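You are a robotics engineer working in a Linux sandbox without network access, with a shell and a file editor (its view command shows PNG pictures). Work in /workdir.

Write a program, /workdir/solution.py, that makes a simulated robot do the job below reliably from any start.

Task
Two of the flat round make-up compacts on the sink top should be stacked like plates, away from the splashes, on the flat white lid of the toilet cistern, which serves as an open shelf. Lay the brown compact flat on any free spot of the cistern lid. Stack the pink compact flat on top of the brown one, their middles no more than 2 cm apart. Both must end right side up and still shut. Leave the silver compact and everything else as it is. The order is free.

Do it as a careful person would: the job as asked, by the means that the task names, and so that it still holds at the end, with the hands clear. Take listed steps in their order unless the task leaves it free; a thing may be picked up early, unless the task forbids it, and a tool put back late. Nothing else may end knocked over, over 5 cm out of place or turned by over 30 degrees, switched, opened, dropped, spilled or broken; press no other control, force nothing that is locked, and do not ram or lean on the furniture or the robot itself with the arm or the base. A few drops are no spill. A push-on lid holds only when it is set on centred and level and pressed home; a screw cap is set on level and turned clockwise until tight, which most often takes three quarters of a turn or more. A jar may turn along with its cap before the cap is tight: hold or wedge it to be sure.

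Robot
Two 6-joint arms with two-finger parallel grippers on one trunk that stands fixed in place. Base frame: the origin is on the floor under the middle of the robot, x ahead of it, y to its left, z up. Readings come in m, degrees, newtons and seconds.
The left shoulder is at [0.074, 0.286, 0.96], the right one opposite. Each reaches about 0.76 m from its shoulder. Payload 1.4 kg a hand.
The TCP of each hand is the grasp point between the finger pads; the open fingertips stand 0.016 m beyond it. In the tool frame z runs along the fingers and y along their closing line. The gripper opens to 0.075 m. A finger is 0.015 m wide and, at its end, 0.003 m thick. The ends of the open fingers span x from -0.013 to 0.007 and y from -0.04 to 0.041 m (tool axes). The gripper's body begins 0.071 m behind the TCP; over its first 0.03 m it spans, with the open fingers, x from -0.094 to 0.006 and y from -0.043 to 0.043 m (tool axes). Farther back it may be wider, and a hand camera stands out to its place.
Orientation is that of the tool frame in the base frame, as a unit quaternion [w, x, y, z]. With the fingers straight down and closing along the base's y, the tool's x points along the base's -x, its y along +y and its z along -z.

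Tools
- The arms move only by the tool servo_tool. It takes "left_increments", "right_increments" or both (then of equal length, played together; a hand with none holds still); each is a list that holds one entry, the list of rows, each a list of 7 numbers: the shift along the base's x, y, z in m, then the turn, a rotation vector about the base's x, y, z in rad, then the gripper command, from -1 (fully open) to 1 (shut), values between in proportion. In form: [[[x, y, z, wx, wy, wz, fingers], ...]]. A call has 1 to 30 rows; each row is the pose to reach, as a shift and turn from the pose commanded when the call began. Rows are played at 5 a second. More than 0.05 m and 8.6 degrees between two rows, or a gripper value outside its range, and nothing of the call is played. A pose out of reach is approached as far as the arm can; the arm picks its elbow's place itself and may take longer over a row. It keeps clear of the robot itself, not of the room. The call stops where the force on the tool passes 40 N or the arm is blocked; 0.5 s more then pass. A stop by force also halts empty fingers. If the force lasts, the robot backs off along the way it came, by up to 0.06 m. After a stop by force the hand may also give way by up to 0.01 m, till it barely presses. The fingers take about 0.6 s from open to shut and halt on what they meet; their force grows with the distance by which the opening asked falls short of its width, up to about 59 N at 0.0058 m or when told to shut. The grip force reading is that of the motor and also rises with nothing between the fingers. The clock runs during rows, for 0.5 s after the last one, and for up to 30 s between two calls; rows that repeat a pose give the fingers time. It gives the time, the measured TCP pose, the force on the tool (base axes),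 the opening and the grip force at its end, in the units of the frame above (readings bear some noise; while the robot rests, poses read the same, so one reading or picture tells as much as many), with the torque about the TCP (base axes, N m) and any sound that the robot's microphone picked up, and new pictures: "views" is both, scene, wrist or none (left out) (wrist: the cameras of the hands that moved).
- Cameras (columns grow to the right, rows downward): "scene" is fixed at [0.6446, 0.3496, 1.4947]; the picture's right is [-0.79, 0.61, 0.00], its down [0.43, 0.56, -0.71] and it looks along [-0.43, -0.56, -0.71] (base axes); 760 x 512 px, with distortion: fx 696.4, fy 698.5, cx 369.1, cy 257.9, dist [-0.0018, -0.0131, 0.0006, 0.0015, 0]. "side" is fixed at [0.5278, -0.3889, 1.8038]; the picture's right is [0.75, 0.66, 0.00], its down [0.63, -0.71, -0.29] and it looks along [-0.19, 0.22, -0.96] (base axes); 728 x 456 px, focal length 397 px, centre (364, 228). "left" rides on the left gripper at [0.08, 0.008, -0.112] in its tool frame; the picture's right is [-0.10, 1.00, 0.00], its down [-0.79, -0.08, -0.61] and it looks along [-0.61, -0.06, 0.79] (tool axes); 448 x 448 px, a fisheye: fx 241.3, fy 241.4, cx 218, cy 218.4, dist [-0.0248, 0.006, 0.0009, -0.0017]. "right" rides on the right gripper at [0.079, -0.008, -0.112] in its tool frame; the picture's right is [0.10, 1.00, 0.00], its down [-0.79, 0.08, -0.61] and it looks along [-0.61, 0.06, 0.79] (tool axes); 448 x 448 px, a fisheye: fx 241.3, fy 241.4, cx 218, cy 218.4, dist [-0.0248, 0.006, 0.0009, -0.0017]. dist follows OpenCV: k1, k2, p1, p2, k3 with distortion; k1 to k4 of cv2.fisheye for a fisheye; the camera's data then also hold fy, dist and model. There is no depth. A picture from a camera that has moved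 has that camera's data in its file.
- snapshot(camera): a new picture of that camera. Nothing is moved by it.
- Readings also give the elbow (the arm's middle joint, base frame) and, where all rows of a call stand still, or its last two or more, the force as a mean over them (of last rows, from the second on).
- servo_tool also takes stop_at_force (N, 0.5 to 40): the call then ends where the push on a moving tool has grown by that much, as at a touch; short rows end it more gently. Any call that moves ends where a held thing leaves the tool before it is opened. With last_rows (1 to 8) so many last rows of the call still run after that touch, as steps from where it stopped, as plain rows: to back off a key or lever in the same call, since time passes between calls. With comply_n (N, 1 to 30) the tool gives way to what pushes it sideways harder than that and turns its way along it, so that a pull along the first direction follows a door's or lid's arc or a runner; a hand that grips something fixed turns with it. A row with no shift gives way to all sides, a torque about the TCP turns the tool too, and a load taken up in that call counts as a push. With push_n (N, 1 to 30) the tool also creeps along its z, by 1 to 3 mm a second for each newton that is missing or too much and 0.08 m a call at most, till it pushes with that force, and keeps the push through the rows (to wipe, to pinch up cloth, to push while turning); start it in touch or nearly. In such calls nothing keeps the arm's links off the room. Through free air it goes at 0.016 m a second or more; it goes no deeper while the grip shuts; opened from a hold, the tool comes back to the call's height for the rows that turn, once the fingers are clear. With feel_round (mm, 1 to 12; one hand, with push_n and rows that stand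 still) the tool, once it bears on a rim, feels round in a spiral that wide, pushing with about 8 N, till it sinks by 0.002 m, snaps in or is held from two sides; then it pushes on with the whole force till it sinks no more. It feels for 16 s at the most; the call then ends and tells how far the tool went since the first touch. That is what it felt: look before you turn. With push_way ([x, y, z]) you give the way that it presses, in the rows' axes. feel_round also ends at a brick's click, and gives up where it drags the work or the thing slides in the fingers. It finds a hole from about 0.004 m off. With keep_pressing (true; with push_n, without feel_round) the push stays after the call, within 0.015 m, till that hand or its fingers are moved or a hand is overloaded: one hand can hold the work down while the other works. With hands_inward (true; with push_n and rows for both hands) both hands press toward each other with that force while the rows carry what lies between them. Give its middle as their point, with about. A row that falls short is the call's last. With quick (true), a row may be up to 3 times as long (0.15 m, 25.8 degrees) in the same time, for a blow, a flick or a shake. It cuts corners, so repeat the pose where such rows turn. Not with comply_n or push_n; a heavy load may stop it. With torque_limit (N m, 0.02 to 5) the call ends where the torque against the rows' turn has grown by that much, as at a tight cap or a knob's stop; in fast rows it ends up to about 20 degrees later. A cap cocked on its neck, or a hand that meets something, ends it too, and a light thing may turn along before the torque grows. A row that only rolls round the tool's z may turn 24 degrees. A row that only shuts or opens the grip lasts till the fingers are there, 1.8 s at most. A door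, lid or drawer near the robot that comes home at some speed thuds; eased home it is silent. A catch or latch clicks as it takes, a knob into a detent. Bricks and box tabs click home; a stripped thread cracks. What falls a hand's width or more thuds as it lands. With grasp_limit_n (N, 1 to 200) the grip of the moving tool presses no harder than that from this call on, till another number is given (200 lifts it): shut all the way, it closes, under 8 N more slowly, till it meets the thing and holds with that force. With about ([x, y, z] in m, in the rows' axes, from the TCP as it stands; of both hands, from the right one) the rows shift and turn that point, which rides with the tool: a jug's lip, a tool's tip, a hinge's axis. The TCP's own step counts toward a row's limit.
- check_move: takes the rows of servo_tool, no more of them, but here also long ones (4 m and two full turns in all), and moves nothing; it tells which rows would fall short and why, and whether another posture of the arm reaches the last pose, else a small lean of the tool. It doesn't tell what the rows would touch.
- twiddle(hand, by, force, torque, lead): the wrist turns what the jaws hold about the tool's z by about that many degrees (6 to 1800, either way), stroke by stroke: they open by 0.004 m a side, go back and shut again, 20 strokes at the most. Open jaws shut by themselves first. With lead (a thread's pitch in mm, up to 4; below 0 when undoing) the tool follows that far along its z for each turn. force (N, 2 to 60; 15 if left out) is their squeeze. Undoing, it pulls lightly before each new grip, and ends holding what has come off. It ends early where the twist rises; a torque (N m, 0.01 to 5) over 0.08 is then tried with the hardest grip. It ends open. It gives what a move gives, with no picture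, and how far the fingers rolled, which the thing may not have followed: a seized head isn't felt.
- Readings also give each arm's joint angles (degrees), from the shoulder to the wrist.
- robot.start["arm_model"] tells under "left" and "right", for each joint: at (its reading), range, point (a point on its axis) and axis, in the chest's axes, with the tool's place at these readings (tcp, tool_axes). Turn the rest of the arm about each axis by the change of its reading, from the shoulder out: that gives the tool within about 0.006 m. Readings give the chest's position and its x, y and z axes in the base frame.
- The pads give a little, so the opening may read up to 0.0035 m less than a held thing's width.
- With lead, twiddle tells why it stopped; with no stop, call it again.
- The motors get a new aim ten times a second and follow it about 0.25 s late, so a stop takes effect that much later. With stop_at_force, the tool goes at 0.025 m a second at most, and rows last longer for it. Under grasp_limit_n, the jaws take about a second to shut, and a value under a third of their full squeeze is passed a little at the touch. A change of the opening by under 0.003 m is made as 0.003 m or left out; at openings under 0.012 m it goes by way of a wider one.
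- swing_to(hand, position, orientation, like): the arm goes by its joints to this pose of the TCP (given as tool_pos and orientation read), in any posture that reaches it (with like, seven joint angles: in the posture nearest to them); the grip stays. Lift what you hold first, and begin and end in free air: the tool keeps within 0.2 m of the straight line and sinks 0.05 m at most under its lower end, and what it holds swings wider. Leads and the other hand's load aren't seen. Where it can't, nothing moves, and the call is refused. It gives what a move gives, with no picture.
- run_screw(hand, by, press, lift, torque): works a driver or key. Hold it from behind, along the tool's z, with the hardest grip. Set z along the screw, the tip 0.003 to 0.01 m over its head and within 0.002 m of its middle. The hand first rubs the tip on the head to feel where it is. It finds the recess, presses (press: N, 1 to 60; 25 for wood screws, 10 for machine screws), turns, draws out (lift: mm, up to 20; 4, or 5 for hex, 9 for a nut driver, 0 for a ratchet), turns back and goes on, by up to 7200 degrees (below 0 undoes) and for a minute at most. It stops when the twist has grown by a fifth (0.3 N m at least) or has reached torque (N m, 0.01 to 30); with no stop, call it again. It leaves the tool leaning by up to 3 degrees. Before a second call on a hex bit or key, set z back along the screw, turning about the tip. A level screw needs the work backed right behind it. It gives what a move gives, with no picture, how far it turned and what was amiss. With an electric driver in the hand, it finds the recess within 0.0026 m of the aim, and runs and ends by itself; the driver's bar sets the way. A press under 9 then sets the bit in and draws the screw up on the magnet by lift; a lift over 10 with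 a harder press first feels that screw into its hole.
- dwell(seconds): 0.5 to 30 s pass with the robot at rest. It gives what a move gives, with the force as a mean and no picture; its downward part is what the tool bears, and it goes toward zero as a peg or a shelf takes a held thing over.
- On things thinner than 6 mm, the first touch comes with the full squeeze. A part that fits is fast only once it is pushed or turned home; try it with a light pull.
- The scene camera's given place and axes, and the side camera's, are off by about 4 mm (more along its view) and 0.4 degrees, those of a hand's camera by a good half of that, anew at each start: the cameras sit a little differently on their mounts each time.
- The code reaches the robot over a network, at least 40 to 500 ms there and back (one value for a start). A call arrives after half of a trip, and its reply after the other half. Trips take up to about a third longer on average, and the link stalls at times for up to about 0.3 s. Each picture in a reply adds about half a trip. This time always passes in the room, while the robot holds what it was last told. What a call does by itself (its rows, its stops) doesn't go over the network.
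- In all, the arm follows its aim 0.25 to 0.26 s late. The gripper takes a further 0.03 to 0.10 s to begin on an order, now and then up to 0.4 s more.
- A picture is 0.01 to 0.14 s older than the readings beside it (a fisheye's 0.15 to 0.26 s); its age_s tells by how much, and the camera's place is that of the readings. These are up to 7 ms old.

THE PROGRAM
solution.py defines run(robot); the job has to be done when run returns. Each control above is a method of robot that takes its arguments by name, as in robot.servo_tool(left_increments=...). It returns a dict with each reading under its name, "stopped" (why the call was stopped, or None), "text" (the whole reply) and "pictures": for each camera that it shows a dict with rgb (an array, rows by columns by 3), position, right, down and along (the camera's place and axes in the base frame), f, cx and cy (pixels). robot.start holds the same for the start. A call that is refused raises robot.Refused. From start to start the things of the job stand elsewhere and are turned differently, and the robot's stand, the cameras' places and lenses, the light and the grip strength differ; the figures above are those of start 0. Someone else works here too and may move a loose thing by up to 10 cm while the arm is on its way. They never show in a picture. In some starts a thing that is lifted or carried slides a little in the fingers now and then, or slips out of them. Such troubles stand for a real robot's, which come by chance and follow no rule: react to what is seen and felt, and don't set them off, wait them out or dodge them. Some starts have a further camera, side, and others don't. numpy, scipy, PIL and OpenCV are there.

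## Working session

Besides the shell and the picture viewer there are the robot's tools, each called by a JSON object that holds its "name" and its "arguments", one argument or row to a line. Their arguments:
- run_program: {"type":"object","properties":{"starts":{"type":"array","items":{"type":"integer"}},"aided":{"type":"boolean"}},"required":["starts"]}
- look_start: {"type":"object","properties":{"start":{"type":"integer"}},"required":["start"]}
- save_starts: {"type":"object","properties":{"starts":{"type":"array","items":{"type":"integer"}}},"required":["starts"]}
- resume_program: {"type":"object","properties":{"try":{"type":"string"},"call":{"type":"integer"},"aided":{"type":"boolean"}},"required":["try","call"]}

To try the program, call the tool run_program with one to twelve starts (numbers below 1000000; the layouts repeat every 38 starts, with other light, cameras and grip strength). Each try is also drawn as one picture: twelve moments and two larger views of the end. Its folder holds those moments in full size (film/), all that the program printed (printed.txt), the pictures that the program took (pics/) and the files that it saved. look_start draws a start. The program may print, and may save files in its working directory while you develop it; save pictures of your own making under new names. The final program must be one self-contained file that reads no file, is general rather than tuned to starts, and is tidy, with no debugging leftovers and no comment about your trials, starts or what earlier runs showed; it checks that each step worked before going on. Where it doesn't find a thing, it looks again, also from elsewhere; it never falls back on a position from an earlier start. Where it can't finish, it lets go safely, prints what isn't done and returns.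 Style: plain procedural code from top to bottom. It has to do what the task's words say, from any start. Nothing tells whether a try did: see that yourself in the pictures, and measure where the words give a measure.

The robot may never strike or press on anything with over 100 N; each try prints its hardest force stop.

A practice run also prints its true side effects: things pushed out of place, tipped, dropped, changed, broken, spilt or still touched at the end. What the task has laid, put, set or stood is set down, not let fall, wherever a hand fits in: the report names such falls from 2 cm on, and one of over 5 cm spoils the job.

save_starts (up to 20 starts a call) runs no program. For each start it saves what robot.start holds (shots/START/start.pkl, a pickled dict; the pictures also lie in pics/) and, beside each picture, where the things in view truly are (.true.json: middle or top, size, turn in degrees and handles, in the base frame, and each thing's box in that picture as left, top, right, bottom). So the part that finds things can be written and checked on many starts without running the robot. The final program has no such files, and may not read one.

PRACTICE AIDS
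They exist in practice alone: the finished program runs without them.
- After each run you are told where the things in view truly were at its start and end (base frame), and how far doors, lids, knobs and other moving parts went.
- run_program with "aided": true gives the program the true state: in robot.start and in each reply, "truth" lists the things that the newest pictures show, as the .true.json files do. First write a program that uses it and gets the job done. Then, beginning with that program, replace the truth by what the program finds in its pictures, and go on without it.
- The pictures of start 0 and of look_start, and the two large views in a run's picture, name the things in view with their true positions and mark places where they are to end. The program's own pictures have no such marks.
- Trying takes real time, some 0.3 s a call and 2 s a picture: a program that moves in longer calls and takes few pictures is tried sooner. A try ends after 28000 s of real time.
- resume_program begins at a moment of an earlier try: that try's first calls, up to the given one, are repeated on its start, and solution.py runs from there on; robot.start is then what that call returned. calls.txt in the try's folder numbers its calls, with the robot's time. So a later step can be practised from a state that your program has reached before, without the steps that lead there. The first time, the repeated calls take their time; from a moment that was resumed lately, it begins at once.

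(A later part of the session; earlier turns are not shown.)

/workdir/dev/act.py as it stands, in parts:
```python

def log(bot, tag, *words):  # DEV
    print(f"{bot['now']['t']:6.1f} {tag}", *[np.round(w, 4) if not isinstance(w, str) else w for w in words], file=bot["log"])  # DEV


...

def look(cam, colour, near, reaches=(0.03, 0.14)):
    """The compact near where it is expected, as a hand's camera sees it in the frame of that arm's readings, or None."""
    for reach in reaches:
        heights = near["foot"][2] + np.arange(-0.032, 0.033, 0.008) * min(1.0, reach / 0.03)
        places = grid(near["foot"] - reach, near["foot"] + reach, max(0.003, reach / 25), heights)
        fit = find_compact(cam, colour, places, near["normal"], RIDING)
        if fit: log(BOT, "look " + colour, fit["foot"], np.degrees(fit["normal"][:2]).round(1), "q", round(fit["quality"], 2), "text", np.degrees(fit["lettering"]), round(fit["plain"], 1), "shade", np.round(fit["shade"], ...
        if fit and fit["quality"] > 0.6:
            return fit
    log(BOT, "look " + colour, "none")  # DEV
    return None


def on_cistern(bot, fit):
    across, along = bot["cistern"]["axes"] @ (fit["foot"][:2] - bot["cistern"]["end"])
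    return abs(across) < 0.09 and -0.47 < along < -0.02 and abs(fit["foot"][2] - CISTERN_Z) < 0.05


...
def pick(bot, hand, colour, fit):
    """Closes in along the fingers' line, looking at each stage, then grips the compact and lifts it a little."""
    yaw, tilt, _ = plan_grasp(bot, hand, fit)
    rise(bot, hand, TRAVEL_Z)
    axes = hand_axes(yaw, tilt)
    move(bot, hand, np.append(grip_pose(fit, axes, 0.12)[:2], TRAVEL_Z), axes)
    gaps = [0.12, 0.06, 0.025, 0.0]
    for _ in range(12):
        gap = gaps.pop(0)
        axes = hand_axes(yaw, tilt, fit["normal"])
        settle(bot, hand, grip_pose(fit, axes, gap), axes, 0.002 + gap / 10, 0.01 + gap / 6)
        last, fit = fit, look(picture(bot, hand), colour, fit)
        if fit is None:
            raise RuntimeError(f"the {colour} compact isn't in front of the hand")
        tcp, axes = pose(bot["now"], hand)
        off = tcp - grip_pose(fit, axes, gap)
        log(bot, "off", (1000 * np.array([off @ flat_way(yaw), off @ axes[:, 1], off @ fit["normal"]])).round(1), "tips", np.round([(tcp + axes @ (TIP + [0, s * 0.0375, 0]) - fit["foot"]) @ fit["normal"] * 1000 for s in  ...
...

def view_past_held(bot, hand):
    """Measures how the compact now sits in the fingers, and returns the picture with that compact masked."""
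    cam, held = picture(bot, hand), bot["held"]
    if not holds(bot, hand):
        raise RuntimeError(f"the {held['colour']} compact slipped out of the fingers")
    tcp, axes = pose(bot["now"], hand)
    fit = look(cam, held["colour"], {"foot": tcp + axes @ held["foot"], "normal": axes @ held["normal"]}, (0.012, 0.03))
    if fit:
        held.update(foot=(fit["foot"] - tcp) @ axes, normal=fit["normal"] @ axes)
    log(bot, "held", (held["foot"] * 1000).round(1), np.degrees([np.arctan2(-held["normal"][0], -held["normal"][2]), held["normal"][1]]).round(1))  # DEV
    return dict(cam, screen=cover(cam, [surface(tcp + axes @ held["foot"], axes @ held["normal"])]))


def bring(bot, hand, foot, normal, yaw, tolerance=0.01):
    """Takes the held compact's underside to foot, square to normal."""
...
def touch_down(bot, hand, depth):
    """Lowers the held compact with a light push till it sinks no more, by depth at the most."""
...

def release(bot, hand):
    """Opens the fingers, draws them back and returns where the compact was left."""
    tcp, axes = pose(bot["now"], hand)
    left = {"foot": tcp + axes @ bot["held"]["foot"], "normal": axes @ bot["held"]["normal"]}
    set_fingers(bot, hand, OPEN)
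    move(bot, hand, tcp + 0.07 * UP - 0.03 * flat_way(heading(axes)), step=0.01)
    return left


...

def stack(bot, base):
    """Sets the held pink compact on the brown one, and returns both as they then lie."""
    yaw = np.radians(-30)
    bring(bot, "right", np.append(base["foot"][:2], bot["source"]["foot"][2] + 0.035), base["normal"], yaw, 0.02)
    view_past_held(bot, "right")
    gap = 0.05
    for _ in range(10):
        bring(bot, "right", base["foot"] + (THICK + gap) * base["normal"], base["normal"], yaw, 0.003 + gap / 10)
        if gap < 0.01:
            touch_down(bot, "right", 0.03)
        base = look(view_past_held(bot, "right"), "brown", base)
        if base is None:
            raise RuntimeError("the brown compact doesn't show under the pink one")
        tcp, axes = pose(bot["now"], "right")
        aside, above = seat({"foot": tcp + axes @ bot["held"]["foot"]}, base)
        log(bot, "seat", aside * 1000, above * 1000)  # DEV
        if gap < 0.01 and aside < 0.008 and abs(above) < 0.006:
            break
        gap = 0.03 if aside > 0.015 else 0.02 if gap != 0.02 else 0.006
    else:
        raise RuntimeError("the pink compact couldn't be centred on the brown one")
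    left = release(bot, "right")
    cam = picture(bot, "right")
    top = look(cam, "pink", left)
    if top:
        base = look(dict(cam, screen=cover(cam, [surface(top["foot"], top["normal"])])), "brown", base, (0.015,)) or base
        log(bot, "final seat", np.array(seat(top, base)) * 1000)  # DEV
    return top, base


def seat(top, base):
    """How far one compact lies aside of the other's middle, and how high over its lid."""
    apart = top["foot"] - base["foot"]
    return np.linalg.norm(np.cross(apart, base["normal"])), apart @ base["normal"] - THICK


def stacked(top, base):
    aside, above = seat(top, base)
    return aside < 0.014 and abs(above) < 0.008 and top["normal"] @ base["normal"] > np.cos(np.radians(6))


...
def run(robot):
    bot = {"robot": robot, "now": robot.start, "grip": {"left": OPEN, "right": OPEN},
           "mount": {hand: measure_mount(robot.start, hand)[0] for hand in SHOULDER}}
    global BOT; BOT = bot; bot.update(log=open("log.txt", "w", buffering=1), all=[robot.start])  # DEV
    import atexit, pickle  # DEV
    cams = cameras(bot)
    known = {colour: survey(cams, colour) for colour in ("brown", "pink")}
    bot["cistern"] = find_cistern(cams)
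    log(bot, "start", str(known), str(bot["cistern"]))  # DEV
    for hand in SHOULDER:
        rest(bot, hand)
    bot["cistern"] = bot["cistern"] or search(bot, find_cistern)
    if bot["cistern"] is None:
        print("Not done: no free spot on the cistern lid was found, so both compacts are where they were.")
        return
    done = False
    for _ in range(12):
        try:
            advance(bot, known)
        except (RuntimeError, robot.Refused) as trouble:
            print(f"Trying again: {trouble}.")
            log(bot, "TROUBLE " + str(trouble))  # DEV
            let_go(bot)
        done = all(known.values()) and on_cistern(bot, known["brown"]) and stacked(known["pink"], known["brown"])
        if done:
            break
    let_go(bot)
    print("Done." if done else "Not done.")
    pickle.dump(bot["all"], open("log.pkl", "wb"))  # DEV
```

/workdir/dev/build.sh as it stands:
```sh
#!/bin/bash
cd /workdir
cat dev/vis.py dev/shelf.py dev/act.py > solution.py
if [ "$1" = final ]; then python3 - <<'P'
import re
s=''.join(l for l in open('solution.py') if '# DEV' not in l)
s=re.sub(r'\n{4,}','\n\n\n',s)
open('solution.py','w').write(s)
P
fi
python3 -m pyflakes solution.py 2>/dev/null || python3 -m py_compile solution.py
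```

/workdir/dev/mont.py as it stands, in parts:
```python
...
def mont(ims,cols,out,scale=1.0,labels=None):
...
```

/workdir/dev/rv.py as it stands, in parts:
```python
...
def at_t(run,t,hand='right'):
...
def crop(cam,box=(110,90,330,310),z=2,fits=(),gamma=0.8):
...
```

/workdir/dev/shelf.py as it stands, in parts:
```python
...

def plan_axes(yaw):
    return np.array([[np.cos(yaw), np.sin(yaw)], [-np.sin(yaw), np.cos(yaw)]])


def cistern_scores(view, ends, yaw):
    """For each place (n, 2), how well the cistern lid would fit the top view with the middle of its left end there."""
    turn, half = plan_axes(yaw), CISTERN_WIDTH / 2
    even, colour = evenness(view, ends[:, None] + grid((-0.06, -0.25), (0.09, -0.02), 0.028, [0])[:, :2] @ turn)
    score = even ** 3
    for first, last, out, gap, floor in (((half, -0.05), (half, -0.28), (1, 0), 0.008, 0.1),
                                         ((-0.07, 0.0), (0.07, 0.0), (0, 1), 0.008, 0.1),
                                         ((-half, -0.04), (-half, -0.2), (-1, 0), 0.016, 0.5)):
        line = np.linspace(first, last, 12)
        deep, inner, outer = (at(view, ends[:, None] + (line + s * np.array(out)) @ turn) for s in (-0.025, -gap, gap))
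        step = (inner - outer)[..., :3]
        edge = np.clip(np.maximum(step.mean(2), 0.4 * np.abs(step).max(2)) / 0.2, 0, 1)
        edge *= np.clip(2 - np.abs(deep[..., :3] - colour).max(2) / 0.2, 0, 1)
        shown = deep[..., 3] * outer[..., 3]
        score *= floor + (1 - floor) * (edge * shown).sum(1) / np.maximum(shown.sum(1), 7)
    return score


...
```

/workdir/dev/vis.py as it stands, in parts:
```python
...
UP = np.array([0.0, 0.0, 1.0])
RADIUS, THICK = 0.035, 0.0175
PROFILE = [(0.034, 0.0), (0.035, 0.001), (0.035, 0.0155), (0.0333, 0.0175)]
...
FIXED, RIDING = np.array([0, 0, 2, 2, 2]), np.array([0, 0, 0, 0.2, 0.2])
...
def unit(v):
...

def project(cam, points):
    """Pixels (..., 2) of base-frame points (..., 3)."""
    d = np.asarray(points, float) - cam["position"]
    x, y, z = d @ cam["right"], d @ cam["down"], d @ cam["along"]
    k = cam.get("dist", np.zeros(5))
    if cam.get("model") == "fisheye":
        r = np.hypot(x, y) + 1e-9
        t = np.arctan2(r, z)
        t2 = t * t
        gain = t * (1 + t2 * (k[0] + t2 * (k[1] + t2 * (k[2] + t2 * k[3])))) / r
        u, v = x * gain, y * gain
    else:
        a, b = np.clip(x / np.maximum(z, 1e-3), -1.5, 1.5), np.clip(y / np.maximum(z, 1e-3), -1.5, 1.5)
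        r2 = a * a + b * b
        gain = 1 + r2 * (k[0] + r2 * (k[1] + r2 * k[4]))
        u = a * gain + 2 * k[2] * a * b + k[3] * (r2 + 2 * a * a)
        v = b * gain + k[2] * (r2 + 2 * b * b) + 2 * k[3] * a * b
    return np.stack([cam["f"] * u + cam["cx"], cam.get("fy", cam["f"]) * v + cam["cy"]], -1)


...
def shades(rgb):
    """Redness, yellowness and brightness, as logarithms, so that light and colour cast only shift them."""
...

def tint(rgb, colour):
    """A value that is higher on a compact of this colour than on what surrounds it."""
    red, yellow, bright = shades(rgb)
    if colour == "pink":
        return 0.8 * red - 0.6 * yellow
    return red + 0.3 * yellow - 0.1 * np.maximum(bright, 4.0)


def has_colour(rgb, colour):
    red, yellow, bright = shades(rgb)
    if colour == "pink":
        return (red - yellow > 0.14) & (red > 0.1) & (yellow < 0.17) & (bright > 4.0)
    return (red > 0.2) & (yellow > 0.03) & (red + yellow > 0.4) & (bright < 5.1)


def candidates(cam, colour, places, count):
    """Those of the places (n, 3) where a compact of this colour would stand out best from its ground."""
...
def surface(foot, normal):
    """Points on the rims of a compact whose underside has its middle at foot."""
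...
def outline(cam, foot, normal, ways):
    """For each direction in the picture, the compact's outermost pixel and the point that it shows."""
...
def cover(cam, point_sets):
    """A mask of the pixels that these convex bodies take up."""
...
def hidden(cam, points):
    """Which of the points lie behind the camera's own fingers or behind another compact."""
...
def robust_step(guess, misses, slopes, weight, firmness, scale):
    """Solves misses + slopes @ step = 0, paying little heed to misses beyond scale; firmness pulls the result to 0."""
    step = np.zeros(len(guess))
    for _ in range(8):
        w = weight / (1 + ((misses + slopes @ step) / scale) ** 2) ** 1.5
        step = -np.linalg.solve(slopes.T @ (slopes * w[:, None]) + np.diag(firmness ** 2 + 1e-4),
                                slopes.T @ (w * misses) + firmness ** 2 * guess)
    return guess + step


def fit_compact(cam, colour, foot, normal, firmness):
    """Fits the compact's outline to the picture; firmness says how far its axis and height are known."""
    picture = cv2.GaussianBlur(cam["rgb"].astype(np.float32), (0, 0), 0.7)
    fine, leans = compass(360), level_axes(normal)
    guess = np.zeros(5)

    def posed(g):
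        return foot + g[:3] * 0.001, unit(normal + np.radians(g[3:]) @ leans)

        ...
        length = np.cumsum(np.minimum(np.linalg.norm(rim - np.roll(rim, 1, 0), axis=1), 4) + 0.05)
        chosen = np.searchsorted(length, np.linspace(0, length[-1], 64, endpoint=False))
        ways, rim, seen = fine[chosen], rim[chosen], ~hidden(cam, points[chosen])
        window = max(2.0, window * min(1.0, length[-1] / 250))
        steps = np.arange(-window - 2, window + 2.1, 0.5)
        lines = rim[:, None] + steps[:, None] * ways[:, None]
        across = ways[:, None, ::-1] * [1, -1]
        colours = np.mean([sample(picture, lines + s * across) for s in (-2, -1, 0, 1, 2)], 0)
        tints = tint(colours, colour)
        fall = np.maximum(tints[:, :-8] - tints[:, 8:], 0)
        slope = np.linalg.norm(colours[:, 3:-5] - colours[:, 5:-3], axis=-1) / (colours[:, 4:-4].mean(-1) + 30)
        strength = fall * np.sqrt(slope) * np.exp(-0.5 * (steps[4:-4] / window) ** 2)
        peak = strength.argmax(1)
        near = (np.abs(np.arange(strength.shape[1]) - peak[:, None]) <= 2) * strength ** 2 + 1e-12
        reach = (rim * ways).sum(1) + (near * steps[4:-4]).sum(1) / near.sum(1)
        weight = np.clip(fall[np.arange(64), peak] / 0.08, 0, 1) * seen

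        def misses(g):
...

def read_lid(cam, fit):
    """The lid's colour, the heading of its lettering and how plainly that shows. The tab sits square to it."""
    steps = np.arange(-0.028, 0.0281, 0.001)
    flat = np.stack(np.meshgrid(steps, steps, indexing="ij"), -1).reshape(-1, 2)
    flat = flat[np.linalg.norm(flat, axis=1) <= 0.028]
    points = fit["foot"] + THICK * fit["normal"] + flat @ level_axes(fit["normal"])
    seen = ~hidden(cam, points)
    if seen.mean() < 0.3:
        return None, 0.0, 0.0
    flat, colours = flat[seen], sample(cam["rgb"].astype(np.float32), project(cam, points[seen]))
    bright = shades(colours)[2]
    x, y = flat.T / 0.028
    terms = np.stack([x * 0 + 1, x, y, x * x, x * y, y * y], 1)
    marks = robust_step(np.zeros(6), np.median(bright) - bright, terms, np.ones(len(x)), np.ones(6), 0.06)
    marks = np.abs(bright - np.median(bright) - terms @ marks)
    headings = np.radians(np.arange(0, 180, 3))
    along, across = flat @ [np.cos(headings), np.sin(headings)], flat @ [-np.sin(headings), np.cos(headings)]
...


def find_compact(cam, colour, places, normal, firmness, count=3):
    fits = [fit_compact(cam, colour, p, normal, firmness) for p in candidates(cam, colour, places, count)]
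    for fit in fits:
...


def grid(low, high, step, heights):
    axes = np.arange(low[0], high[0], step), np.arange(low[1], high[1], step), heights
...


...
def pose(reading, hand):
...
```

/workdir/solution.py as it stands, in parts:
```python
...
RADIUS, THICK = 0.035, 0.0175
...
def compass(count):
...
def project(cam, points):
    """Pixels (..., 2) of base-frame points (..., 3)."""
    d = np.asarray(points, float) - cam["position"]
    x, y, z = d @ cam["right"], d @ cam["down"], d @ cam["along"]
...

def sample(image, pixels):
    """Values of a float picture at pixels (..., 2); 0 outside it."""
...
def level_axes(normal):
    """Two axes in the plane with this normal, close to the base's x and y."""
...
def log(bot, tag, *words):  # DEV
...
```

View /tmp/m.png

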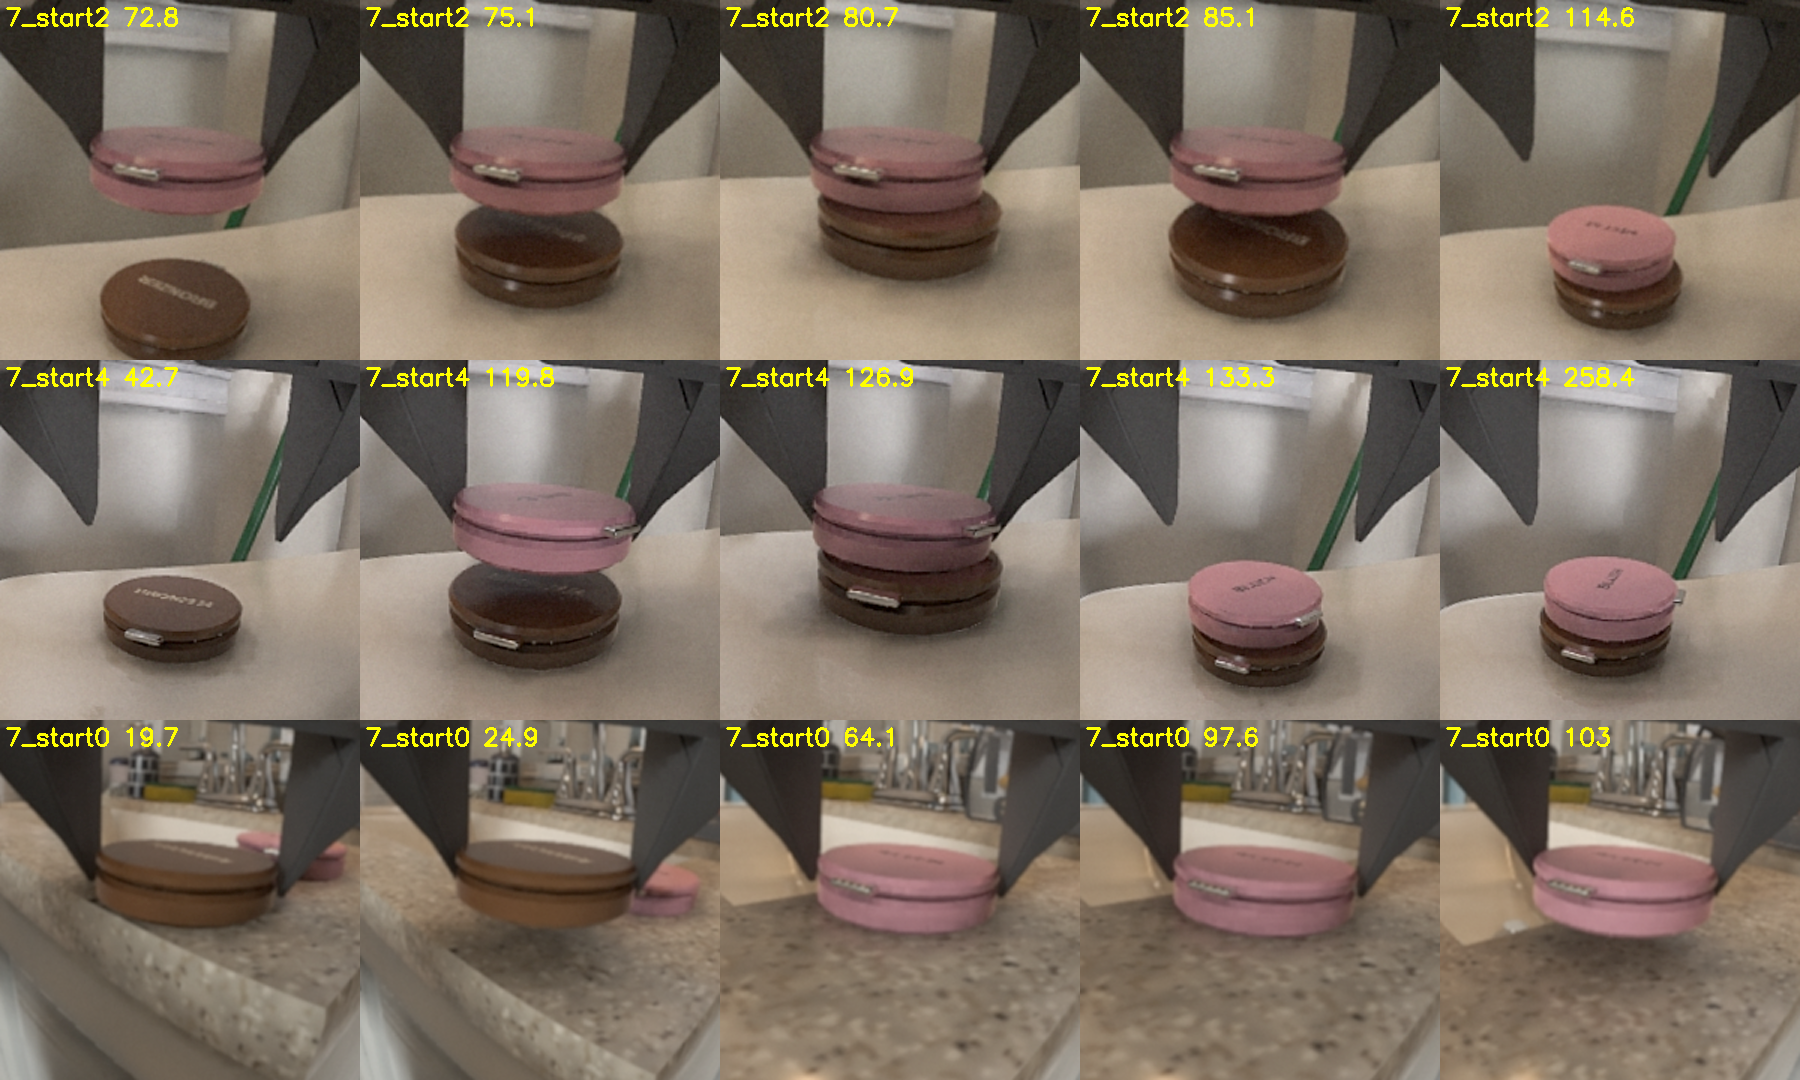

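```bash
cd /workdir && python3 - <<'E'
p='/workdir/dev/vis.py'; s=open(p).read()
s=s.replace('''def tint(rgb, colour):
    """A value that is higher on a compact of this colour than on what surrounds it."""
    red, yellow, bright = shades(rgb)
    if colour == "pink":
        return 0.8 * red - 0.6 * yellow
    return red + 0.3 * yellow - 0.1 * np.maximum(bright, 4.0)
''','''def tint(rgb, colour, own=4.3):
    """A value that is higher on a compact of this colour, and of the brightness own, than on what surrounds it."""
    red, yellow, bright = shades(rgb)
    if colour == "pink":
        return 0.8 * red - 0.6 * yellow + 0.5 * np.clip(bright - own + 0.15, -0.5, 0)
    return red + 0.3 * yellow - 0.25 * np.clip(bright - own, -0.2, 1.0)
''')
s=s.replace('''    return (red > 0.2) & (yellow > 0.03) & (red + yellow > 0.4) & (bright < 5.1)''','''    return (red > 0.1) & (yellow > 0.0) & (red + yellow > np.clip(0.5 * bright - 1.9, 0.2, 0.4)) & (bright < 5.1)''')
s=s.replace('''        tints = tint(colours, colour)
        fall''','''        tints = tint(colours, colour, np.median(shades(colours[:, 0])[2]))
        fall''')
open(p,'w').write(s)
E
dev/build.sh; cat > dev/t13.py <<'E'
import sys; sys.path.insert(0,'dev')
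from rv import *
from solution import *
ims=[]
cases=[('007_start2',80.7,'pink',[.4537,-.278,.7700],[-4.3,-4.3]),('007_start2',114.6,'pink',[.4628,-.2717,.7734],[-4.3,-4.3]),
('007_start4',42.7,'brown',[.4908,-.2171,.745],[-1.5,2.4]),('007_start4',126.9,'pink',[.4973,-.217,.763],[-.4,.5]),('007_start4',133.3,'pink',[.4973,-.217,.763],[-.4,.5]),('007_start4',258.4,'pink',[.5172,-.209,.763],[.6,2.1]),
('007_start4',26.8,'brown',[.4872,-.2092,.8863],[-.9,2.5]),('007_start0',10.1,'brown',[.3665,.029,.8538],[-4,-.6]),('007_start0',15.7,'brown',[.3617,.0216,.8535],[-4,-.6]),('007_start0',30,'brown',[.3911,-.2707,.8965],[0,4])]
for run,t,c,foot,n in cases:
    cam,r=at_t(run,t); foot=np.array(foot); n=unit(np.append(np.radians(n),1))
    f=find_compact(cam,c,grid(foot-.03,foot+.03,.003,foot[2]+np.arange(-.032,.033,.008)),n,RIDING)
    fits=[f]
    out=f'{run} {t} '+(f"{c} {((f['foot']-foot)*1000).round(1)} {np.degrees(f['normal'][:2]-n[:2]).round(1)} q{f['quality']:.2f}" if f else 'none')
    if c=='pink':
        cam2=dict(cam,screen=cover(cam,[surface(f['foot'],f['normal'])]))
        b=fit_compact(cam2,'brown',f['foot']-THICK*f['normal'],f['normal'],np.array([0,0,2,2,2])); fits.append(b)
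        out+=f" | brown {((f['foot']-b['foot'])*1000).round(1)} q{b['quality']:.2f}"
    print(out); ims.append(crop(cam,(100,60,340,300),1.5,fits))
mont(ims,5,'/tmp/m.png')
E
python3 dev/t13.py; python3 dev/t12.py | cut -c1-3,42- | awk '{print}' | grep -E 'NONE|q0\.[0-8]'
```

```text
007_start2 80.7 pink [ 5.5 -0.4  2.6] [-0.8 -0.4] q1.00 | brown [-2.6  5.6 17.3] q0.52
007_start2 114.6 pink [-0.2  0.1  0.4] [-0.  -0.9] q0.89 | brown [ 9.8 -2.2 17.6] q0.70
007_start4 42.7 brown [4.9 1.8 1.3] [ 2.2 -1.4] q0.98
007_start4 126.9 pink [5.9 2.5 1.2] [0.3 0.7] q0.92 | brown [ 9.9 -0.8 17.9] q0.77
007_start4 133.3 pink [27.4 -8.8 -4.5] [ 6.5 -2.3] q0.90 | brown [ 6.7  0.8 17.4] q0.61
007_start4 258.4 pink [ 7.1 -1.6  2.5] [-0.2 -0.4] q0.96 | brown [ 4.9 -3.3 17.6] q0.59
007_start4 26.8 brown [-0.1  0.1  0. ] [-0.   0.1] q0.79
007_start0 10.1 brown [-1.  -0.9  0.5] [0. 0.] q0.83
007_start0 15.7 brown [-0.3 -0.3  0.1] [1.  0.6] q0.79
007_start0 30 brown [ 20.5 -15.1 -14.4] [ 9.7 -2.1] q0.75
 3  | brown [-3. -1. -0.] q1.00 t2 | pink NONE | [  4. 146.] 1.2
11  | brown [-0. -0. -0.] q1.00 t-2 | pink [ 2. -6. -0.] q0.88 t1 | [ 18. 126.] 1.5
18  | brown [-0. -6. -0.] q1.00 t1 | pink [ 2. -8. -0.] q0.89 t1 | [  6. 126.] 1.3
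24  | brown [-10.  -4.  -0.] q1.00 t-1 | pink [-10.  -2.  -0.] q0.86 t0 | [  8. 126.] 1.4
28  | brown [-2. -9. -0.] q0.89 t-1 | pink [ 0. -2. -0.] q0.98 t-1 | [  8. 126.] 1.6
30  | brown [  7.  13. -15.] q1.00 t-1 | pink [ 0.  4. -0.] q0.80 t1 | [  8. 136.] 1.6
37  | brown [-7.  1. -0.] q1.00 t1 | pink [-7.  0. -0.] q0.89 t2 | [ -4. 126.] 1.5
50  | brown [-1. -9. -0.] q1.00 t1 | pink [  0. -12.  -0.] q0.84 t1 | [ 18. 136.] 1.4
51  | brown [ 0. -3. -0.] q1.00 t1 | pink NONE | [ 18. 116.] 1.2
53  | brown [-0. 12. -1.] q1.00 t1 | pink [ 47. -79. -99.] q0.86 t1 | [  8. 126.] 1.4
```

View /tmp/m.png

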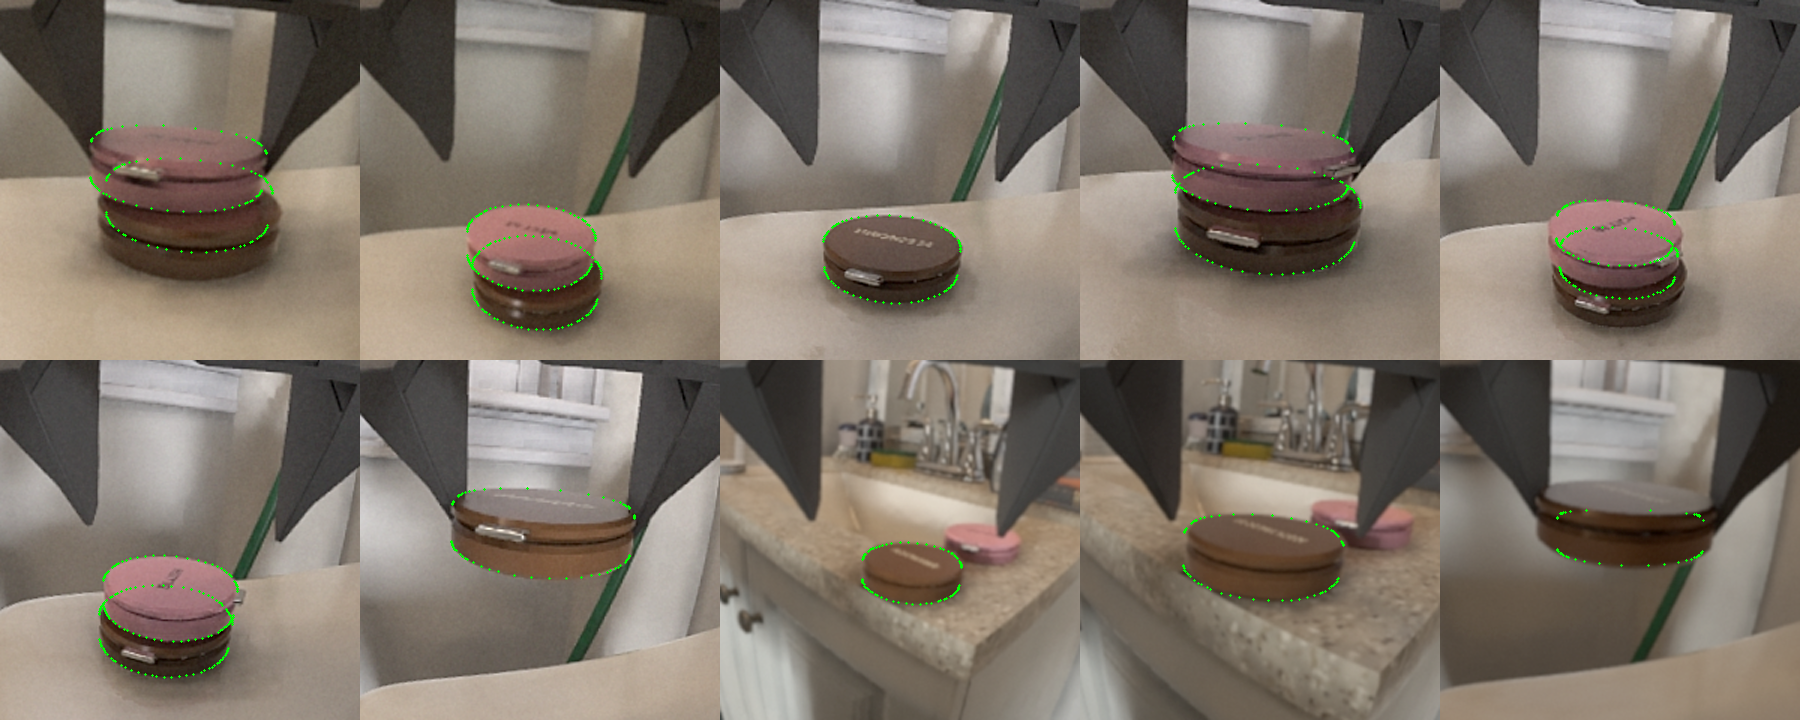

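```bash
cd /workdir && cat > dev/t14.py <<'E'
import sys,re; sys.path.insert(0,'dev')
from rv import *
from solution import *
import matplotlib; matplotlib.use('Agg'); import matplotlib.pyplot as plt
fig,ax=plt.subplots(1,2,figsize=(14,6))
for run in ('007_start0','007_start2','007_start4'):
    for l in open(f'runs/{run}/log.txt'):
        m=re.match(r'\s*([\d.]+) look (\w+) \[(.*?)\] \[(.*?)\] q ([\d.]+)',l)
        if not m or float(m[5])<0.98 or float(m[1])>120: continue
        t=float(m[1]); hand='left' if run=='007_start4' and 50<t<88 else 'right'
        cam,r=at_t(run,t,hand); foot=np.array(m[3].split(),float); n=np.sin(np.radians(np.array(m[4].split(),float))); n=np.append(n,np.sqrt(1-n@n))
        f=fit_compact(cam,m[2],foot,n,RIDING); foot,n=f['foot'],f['normal']
        ring=compass(72)@level_axes(n); v=unit(cam['position']-foot); ring=ring[ring@unit(v-n*(v@n))>0.6]
        hs=np.arange(-4,24,.25)
        P=foot+RADIUS*ring[:,None]+hs[:,None]*1e-3*n
        b=np.median(shades(sample(cam['rgb'].astype(np.float32),project(cam,P)))[2],0)
        ax[int(m[2]=='pink')].plot(hs,b,lw=.7)
for a in ax: a.grid(); a.set_xticks(range(-4,24,2))
plt.savefig('/tmp/m.png')
E
python3 dev/t14.py
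```

```text
Traceback (most recent call last):
  File "/workdir/dev/t14.py", line 4, in <module>
    import matplotlib; matplotlib.use('Agg'); import matplotlib.pyplot as plt
    ^^^^^^^^^^^^^^^^^
ModuleNotFoundError: No module named 'matplotlib'
```

View /tmp/m.png

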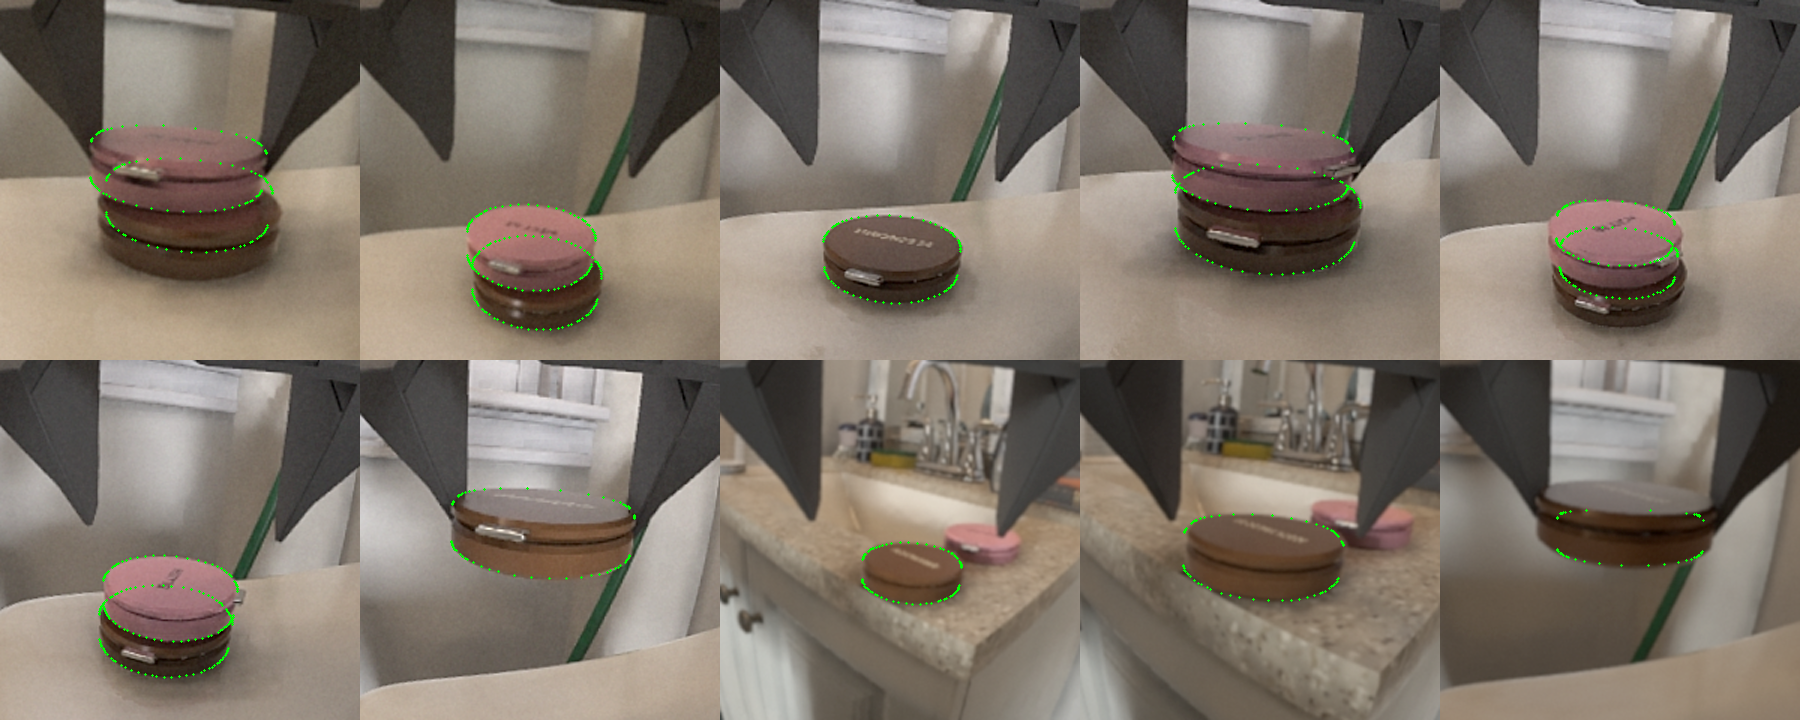

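```bash
cd /workdir && python3 - <<'E'
s=open('dev/t14.py').read()
s=s.replace("import matplotlib; matplotlib.use('Agg'); import matplotlib.pyplot as plt\nfig,ax=plt.subplots(1,2,figsize=(14,6))\n","R=[]\n")
s=s.replace("        ax[int(m[2]=='pink')].plot(hs,b,lw=.7)\n","        d=(np.minimum(b[:-20],b[20:])-b[10:-10]); k=np.argmax(d*(abs(hs[10:-10]-11)<5)); R.append((m[2][0],round(np.linalg.norm(cam['position']-foot),2),round(np.degrees(np.arcsin(v@n))),hs[10+k],round(float(d[k]),2)))\n")
s=s[:s.index("for a in ax")]+"R.sort(key=lambda r:r[2])\nprint(' | '.join(' '.join(map(str,r)) for r in R))\n"
open('dev/t14.py','w').write(s)
E
python3 dev/t14.py
```

```text
p 0.15 4 10.75 0.66 | p 0.15 5 11.5 0.65 | p 0.21 14 10.75 0.62 | p 0.15 17 11.25 0.4 | p 0.14 17 11.25 0.45 | p 0.15 17 11.5 0.36 | p 0.15 18 11.25 0.4 | p 0.15 18 11.75 0.41 | p 0.15 18 12.25 0.36 | p 0.15 18 11.5 0.34 | p 0.15 18 11.5 0.3 | b 0.15 18 12.0 0.44 | p 0.14 18 11.75 0.61 | p 0.15 18 11.75 0.67 | p 0.15 18 11.5 0.62 | p 0.15 19 11.5 0.35 | p 0.15 19 12.0 0.73 | p 0.26 21 11.0 0.47 | p 0.19 21 11.0 0.59 | p 0.17 22 11.5 0.3 | p 0.17 22 11.5 0.36 | p 0.17 22 11.5 0.23 | b 0.17 22 12.25 0.53 | p 0.17 22 11.5 0.59 | p 0.2 24 11.5 0.24 | p 0.21 25 11.5 0.21 | b 0.2 25 12.5 0.29 | b 0.2 25 12.25 0.39 | p 0.2 25 11.25 0.3 | p 0.2 26 11.5 0.26 | p 0.27 28 11.0 0.09 | p 0.27 28 10.75 0.09 | b 0.2 28 12.0 0.32 | p 0.25 28 11.25 0.28 | b 0.2 29 11.75 0.15 | b 0.26 30 11.5 0.14 | p 0.25 31 12.0 0.16 | b 0.26 31 12.25 0.17
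```

```bash
cd /workdir && python3 - <<'E'
p='/workdir/dev/vis.py'; s=open(p).read()
a=s.index('def fit_compact'); b=s.index('def read_lid')
s=s[:a]+'''def peaks(strength, steps):
    """Where along each search line its strength is highest: the index, and the place to a fraction of a step."""
    peak = strength.argmax(1)
    near = (np.abs(np.arange(strength.shape[1]) - peak[:, None]) <= 2) * strength ** 2 + 1e-12
    return (np.arange(len(peak)), peak), (near * steps).sum(1) / near.sum(1)


def search_lines(picture, pixels, ways, window):
    """The colours along short lines through the pixels, the steps that they stand for, and a bias to the middle."""
    steps = np.arange(-window - 2, window + 2.1, 0.5)
    lines, across = pixels[:, None] + steps[:, None] * ways[:, None], ways[:, None, ::-1] * [1, -1]
    colours = np.mean([sample(picture, lines + s * across) for s in (-2, -1, 0, 1, 2)], 0)
    return colours, steps[4:-4], np.exp(-0.5 * (steps[4:-4] / window) ** 2)


def find_rim(picture, colour, pixels, ways, window):
    """How far out along ways the compact's colour ends, and how plainly."""
    colours, steps, bias = search_lines(picture, pixels, ways, window)
    tints = tint(colours, colour, np.median(shades(colours[:, 0])[2]))
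    fall = np.maximum(tints[:, :-8] - tints[:, 8:], 0)
    slope = np.linalg.norm(colours[:, 3:-5] - colours[:, 5:-3], axis=-1) / (colours[:, 4:-4].mean(-1) + 30)
    peak, shift = peaks(fall * np.sqrt(slope) * bias, steps)
    return shift, np.clip(fall[peak] / 0.08, 0, 1)


def find_groove(picture, pixels, ways, window):
    """How far along ways the dark line between lid and base lies, and how plainly."""
    colours, steps, bias = search_lines(picture, pixels, ways, window)
    bright = shades(colours)[2]
    depth = np.maximum(np.minimum(bright[:, :-8], bright[:, 8:]) - bright[:, 4:-4], 0)
    peak, shift = peaks(depth * bias, steps)
    return shift, np.clip(depth[peak] / 0.06 - 0.2, 0, 1)


def fit_compact(cam, colour, foot, normal, firmness, windows=(12, 10, 7, 4, 2.5, 2)):
    """Fits the compact's outline and groove to the picture; firmness says how far its axis and height are known."""
    picture = cv2.GaussianBlur(cam["rgb"].astype(np.float32), (0, 0), 0.7)
    fine, leans = compass(360), level_axes(normal)
    toward = unit(leans @ (cam["position"] - foot))
    front = compass(48)[np.argsort(compass(48) @ toward)[-18:]]
    side_on = "fingers" in cam and unit(cam["position"] - foot) @ normal < 0.56
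    guess = np.zeros(5)

    def posed(g):
        return foot + g[:3] * 0.001, unit(normal + np.radians(g[3:]) @ leans)

    def groove(g, turn=0.0):
        middle, axis = posed(g)
        return middle + GROOVE * axis + RADIUS * front @ plan_axes(turn) @ level_axes(axis)

    for window in windows:
        rim, points = outline(cam, *posed(guess), fine)
        length = np.cumsum(np.minimum(np.linalg.norm(rim - np.roll(rim, 1, 0), axis=1), 4) + 0.05)
        chosen = np.searchsorted(length, np.linspace(0, length[-1], 64, endpoint=False))
        window = max(2.0, window * min(1.0, length[-1] / 250))
        line = project(cam, groove(guess))
        ways, crossings = fine[chosen], unit(project(cam, groove(guess, 0.01)) - line)[:, ::-1] * [1, -1]
        shifts, weight = np.concatenate([find_rim(picture, colour, rim[chosen], ways, window),
                                         find_groove(picture, line, crossings, window)], 1)
        seen = np.concatenate([~hidden(cam, points[chosen]), 2.0 * side_on * ~hidden(cam, groove(guess))])

        def places(g):
            return np.concatenate([(outline(cam, *posed(g), ways)[0] * ways).sum(1),
                                   (project(cam, groove(g)) * crossings).sum(1)])

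        found = places(guess) + shifts
        slopes = np.stack([places(guess + 0.2 * e) - places(guess - 0.2 * e) for e in np.eye(5)], 1) / 0.4
        guess = robust_step(guess, -shifts, slopes, weight * seen, firmness * max(1, window / 3), window / 2)
    quality = np.sum(weight * seen * (np.abs(places(guess) - found) < 1.0)) / max(seen.sum(), 44)
    return {"foot": posed(guess)[0], "normal": posed(guess)[1], "quality": quality}


'''+s[b:]
s=s.replace('RADIUS, THICK = 0.035, 0.0175','RADIUS, THICK, GROOVE = 0.035, 0.0175, 0.0116')
s=s.replace('0.5 * np.clip(bright - own + 0.15, -0.5, 0)','0.4 * np.clip(bright - min(own - 0.15, 4.7), -0.5, 0)')
s=s.replace('''def project(cam''','''def plan_axes(yaw):
    return np.array([[np.cos(yaw), np.sin(yaw)], [-np.sin(yaw), np.cos(yaw)]])


def project(cam''')
a=s.index('def find_compact'); b=s.index('def grid')
s=s[:a]+'''def best_fit(cam, colour, fits):
    """The best of the fits whose lid has the right colour, with the heading of its lettering; or None."""
    for fit in sorted(fits, key=lambda fit: -fit["quality"]):
        rgb, fit["lettering"], fit["plain"] = read_lid(cam, fit)
        fit["shade"] = np.zeros(3) if rgb is None else np.array(shades(rgb))
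        if rgb is not None and colour == "brown" and fit["shade"][0] - fit["shade"][1] > 0.15 and fit["shade"][2] > 4.8:
            continue
        return fit
    return None


def find_compact(cam, colour, places, normal, firmness):
    return best_fit(cam, colour, [fit_compact(cam, colour, p, normal, firmness) for p in candidates(cam, colour, places, 3)])


'''+s[b:]
open(p,'w').write(s)
p='/workdir/dev/shelf.py'; s=open(p).read()
a=s.index('def plan_axes'); b=s.index('def cistern_scores')
open(p,'w').write(s[:a]+s[b:])

p='/workdir/dev/act.py'; s=open(p).read()
a=s.index('def look('); b=s.index('def on_cistern')
s=s[:a]+'''def look(cam, colour, near, reaches=(0.03, 0.14)):
    """The compact near where it is expected, as a hand's camera sees it in the frame of that arm's readings, or None."""
    fits = [fit_compact(cam, colour, near["foot"], near["normal"], RIDING, windows) for windows in ((4, 3, 2), (9, 6, 4, 2.5, 2))]
    for reach in reaches:
        if max(fit["quality"] for fit in fits) > 0.88:
            break
        heights = near["foot"][2] + np.arange(-0.032, 0.033, 0.008) * min(1.0, reach / 0.03)
        places = grid(near["foot"] - reach, near["foot"] + reach, max(0.003, reach / 25), heights)
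        fits += [fit_compact(cam, colour, p, near["normal"], RIDING) for p in candidates(cam, colour, places, 3)]
    fit = best_fit(cam, colour, fits)
    if BOT: BOT["looks"].append((len(BOT["all"]) - 1, colour, dict(near), reaches, cam.get("screen") is not None and np.packbits(cam["screen"] > 0), fit and dict(fit)))  # DEV
    if BOT and fit: log(BOT, "look " + colour, fit["foot"], np.degrees(fit["normal"][:2]).round(1), "q", round(fit["quality"], 2), "text", np.degrees(fit["lettering"]), round(fit["plain"], 1), "shade", np.round(fit["shade"], 2), len(fits))  # DEV
    return fit if fit and fit["quality"] > 0.6 else None


'''+s[b:]
s=s.replace('\ndef log(bot','\nBOT = None  # DEV\ndef log(bot')
a=s.index('def stack('); b=s.index('def seat')
s=s[:a]+'''def stack(bot, base):
    """Sets the held pink compact on the brown one, and returns both as they then lie."""
    yaw = np.radians(-30)
    bring(bot, "right", np.append(base["foot"][:2], bot["source"]["foot"][2] + 0.035), base["normal"], yaw, 0.02)
    view_past_held(bot, "right")
    gap = 0.05
    for _ in range(8):
        bring(bot, "right", base["foot"] + (THICK + gap) * base["normal"], base["normal"], yaw, 0.002 + gap / 10)
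        base = look(view_past_held(bot, "right"), "brown", base)
        if base is None:
            raise RuntimeError("the brown compact doesn't show under the pink one")
        aside, above = seat(held_at(bot, "right"), base)
        log(bot, "seat", aside * 1000, above * 1000)  # DEV
        if aside < 0.006 and above < 0.022:
            break
        gap = 0.035 if aside > 0.02 else 0.016
    else:
        raise RuntimeError("the pink compact couldn't be centred over the brown one")
    bring(bot, "right", base["foot"] + (THICK + 0.005) * base["normal"], base["normal"], yaw, 0.003)
    touch_down(bot, "right", 0.018)
    log(bot, "down", np.array(seat(held_at(bot, "right"), base)) * 1000)  # DEV
    left = release(bot, "right")
    cam = picture(bot, "right")
    top = look(cam, "pink", left)
    if top:
        seen = look(dict(cam, screen=cover(cam, [surface(top["foot"], top["normal"])])), "brown",
                    dict(top, foot=top["foot"] - THICK * top["normal"]), (0.015,))
        log(bot, "final seat", np.array(seat(top, base)) * 1000, np.array(seat(top, seen or base)) * 1000)  # DEV
    return top, base


'''+s[b:]
s=s.replace('''def release(bot, hand):
    """Opens the fingers, draws them back and returns where the compact was left."""
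    tcp, axes = pose(bot["now"], hand)
    left = {"foot": tcp + axes @ bot["held"]["foot"], "normal": axes @ bot["held"]["normal"]}
''','''def release(bot, hand):
    """Opens the fingers, draws them back and returns where the compact was left."""
    (tcp, axes), left = pose(bot["now"], hand), held_at(bot, hand)
''')
s=s.replace('''def view_past_held''','''def held_at(bot, hand):
    tcp, axes = pose(bot["now"], hand)
    return {"foot": tcp + axes @ bot["held"]["foot"], "normal": axes @ bot["held"]["normal"]}


def view_past_held''')
s=s.replace('''{"foot": tcp + axes @ held["foot"], "normal": axes @ held["normal"]}, (0.012, 0.03))''','''held_at(bot, hand), (0.02,))''')
s=s.replace('''all=[robot.start])''','''all=[robot.start], looks=[])''')
s=s.replace('''    pickle.dump(bot["all"], open("log.pkl", "wb"))  # DEV''','''    pickle.dump(bot["all"], open("log.pkl", "wb")); pickle.dump(bot["looks"], open("looks.pkl", "wb"))  # DEV''')
s=s.replace('aside < 0.014 and abs(above) < 0.008','aside < 0.017 and abs(above) < 0.01')
s=s.replace('for _ in range(12):\n        try:','for _ in range(8):\n        try:')
open(p,'w').write(s)
E
dev/build.sh; sed -i "s/    f=find_compact(cam,c,grid.*/    f=look(cam,c,{'foot':foot,'normal':n})/; s/b=fit_compact(cam2,.*; fits/b=look(cam2,'brown',dict(f,foot=f['foot']-THICK*f['normal']),(.015,)) or f; fits/" dev/t13.py; python3 dev/t13.py; python3 dev/t12.py | cut -c1-3,42- | awk '{print}' | grep -E 'NONE|q0\.[0-8]'
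```

```text
007_start2 80.7 pink [ 6.7 -0.7  2.2] [-1.3 -0.1] q0.84 | brown [10.5 -1.6 22.5] q0.93
007_start2 114.6 pink [ 0.2 -0.1  0.3] [ 0.5 -0. ] q0.79 | brown [ 4.8  0.7 23.7] q0.75
007_start4 42.7 brown [4.5 2.  1.6] [ 2.2 -1.6] q0.85
007_start4 126.9 pink [6.8 2.1 0.9] [-0.2  0.9] q0.84 | brown [ 9.9 -0.2 19. ] q0.82
007_start4 133.3 pink [6.  2.1 1.9] [0.7 0.3] q0.79 | brown [ 2.3  3.3 25.5] q0.70
007_start4 258.4 pink [ 6.1 -1.2  3.1] [ 0.4 -0.8] q0.95 | brown [-3.1  0.2 26.1] q0.81
007_start4 26.8 brown [-0.7  0.1  0.2] [0.2 0.1] q0.77
007_start0 10.1 brown [-2.7 -2.6  1.6] [1.5 0.5] q0.86
007_start0 15.7 brown [-0.6 -1.2  0.6] [2.1 0.7] q0.78
007_start0 30 brown [ 0.2  0.2 -0.4] [ 0.1 -0.7] q0.77
 3  | brown [-3. -1. -0.] q1.00 t2 | pink NONE | [  4. 146.] 1.2
28  | brown [-2. -9. -0.] q0.89 t-1 | pink [ 0. -2. -0.] q1.00 t-1 | [  8. 126.] 1.7
51  | brown [ 0. -3. -0.] q1.00 t1 | pink NONE | [ 18. 116.] 1.2
```

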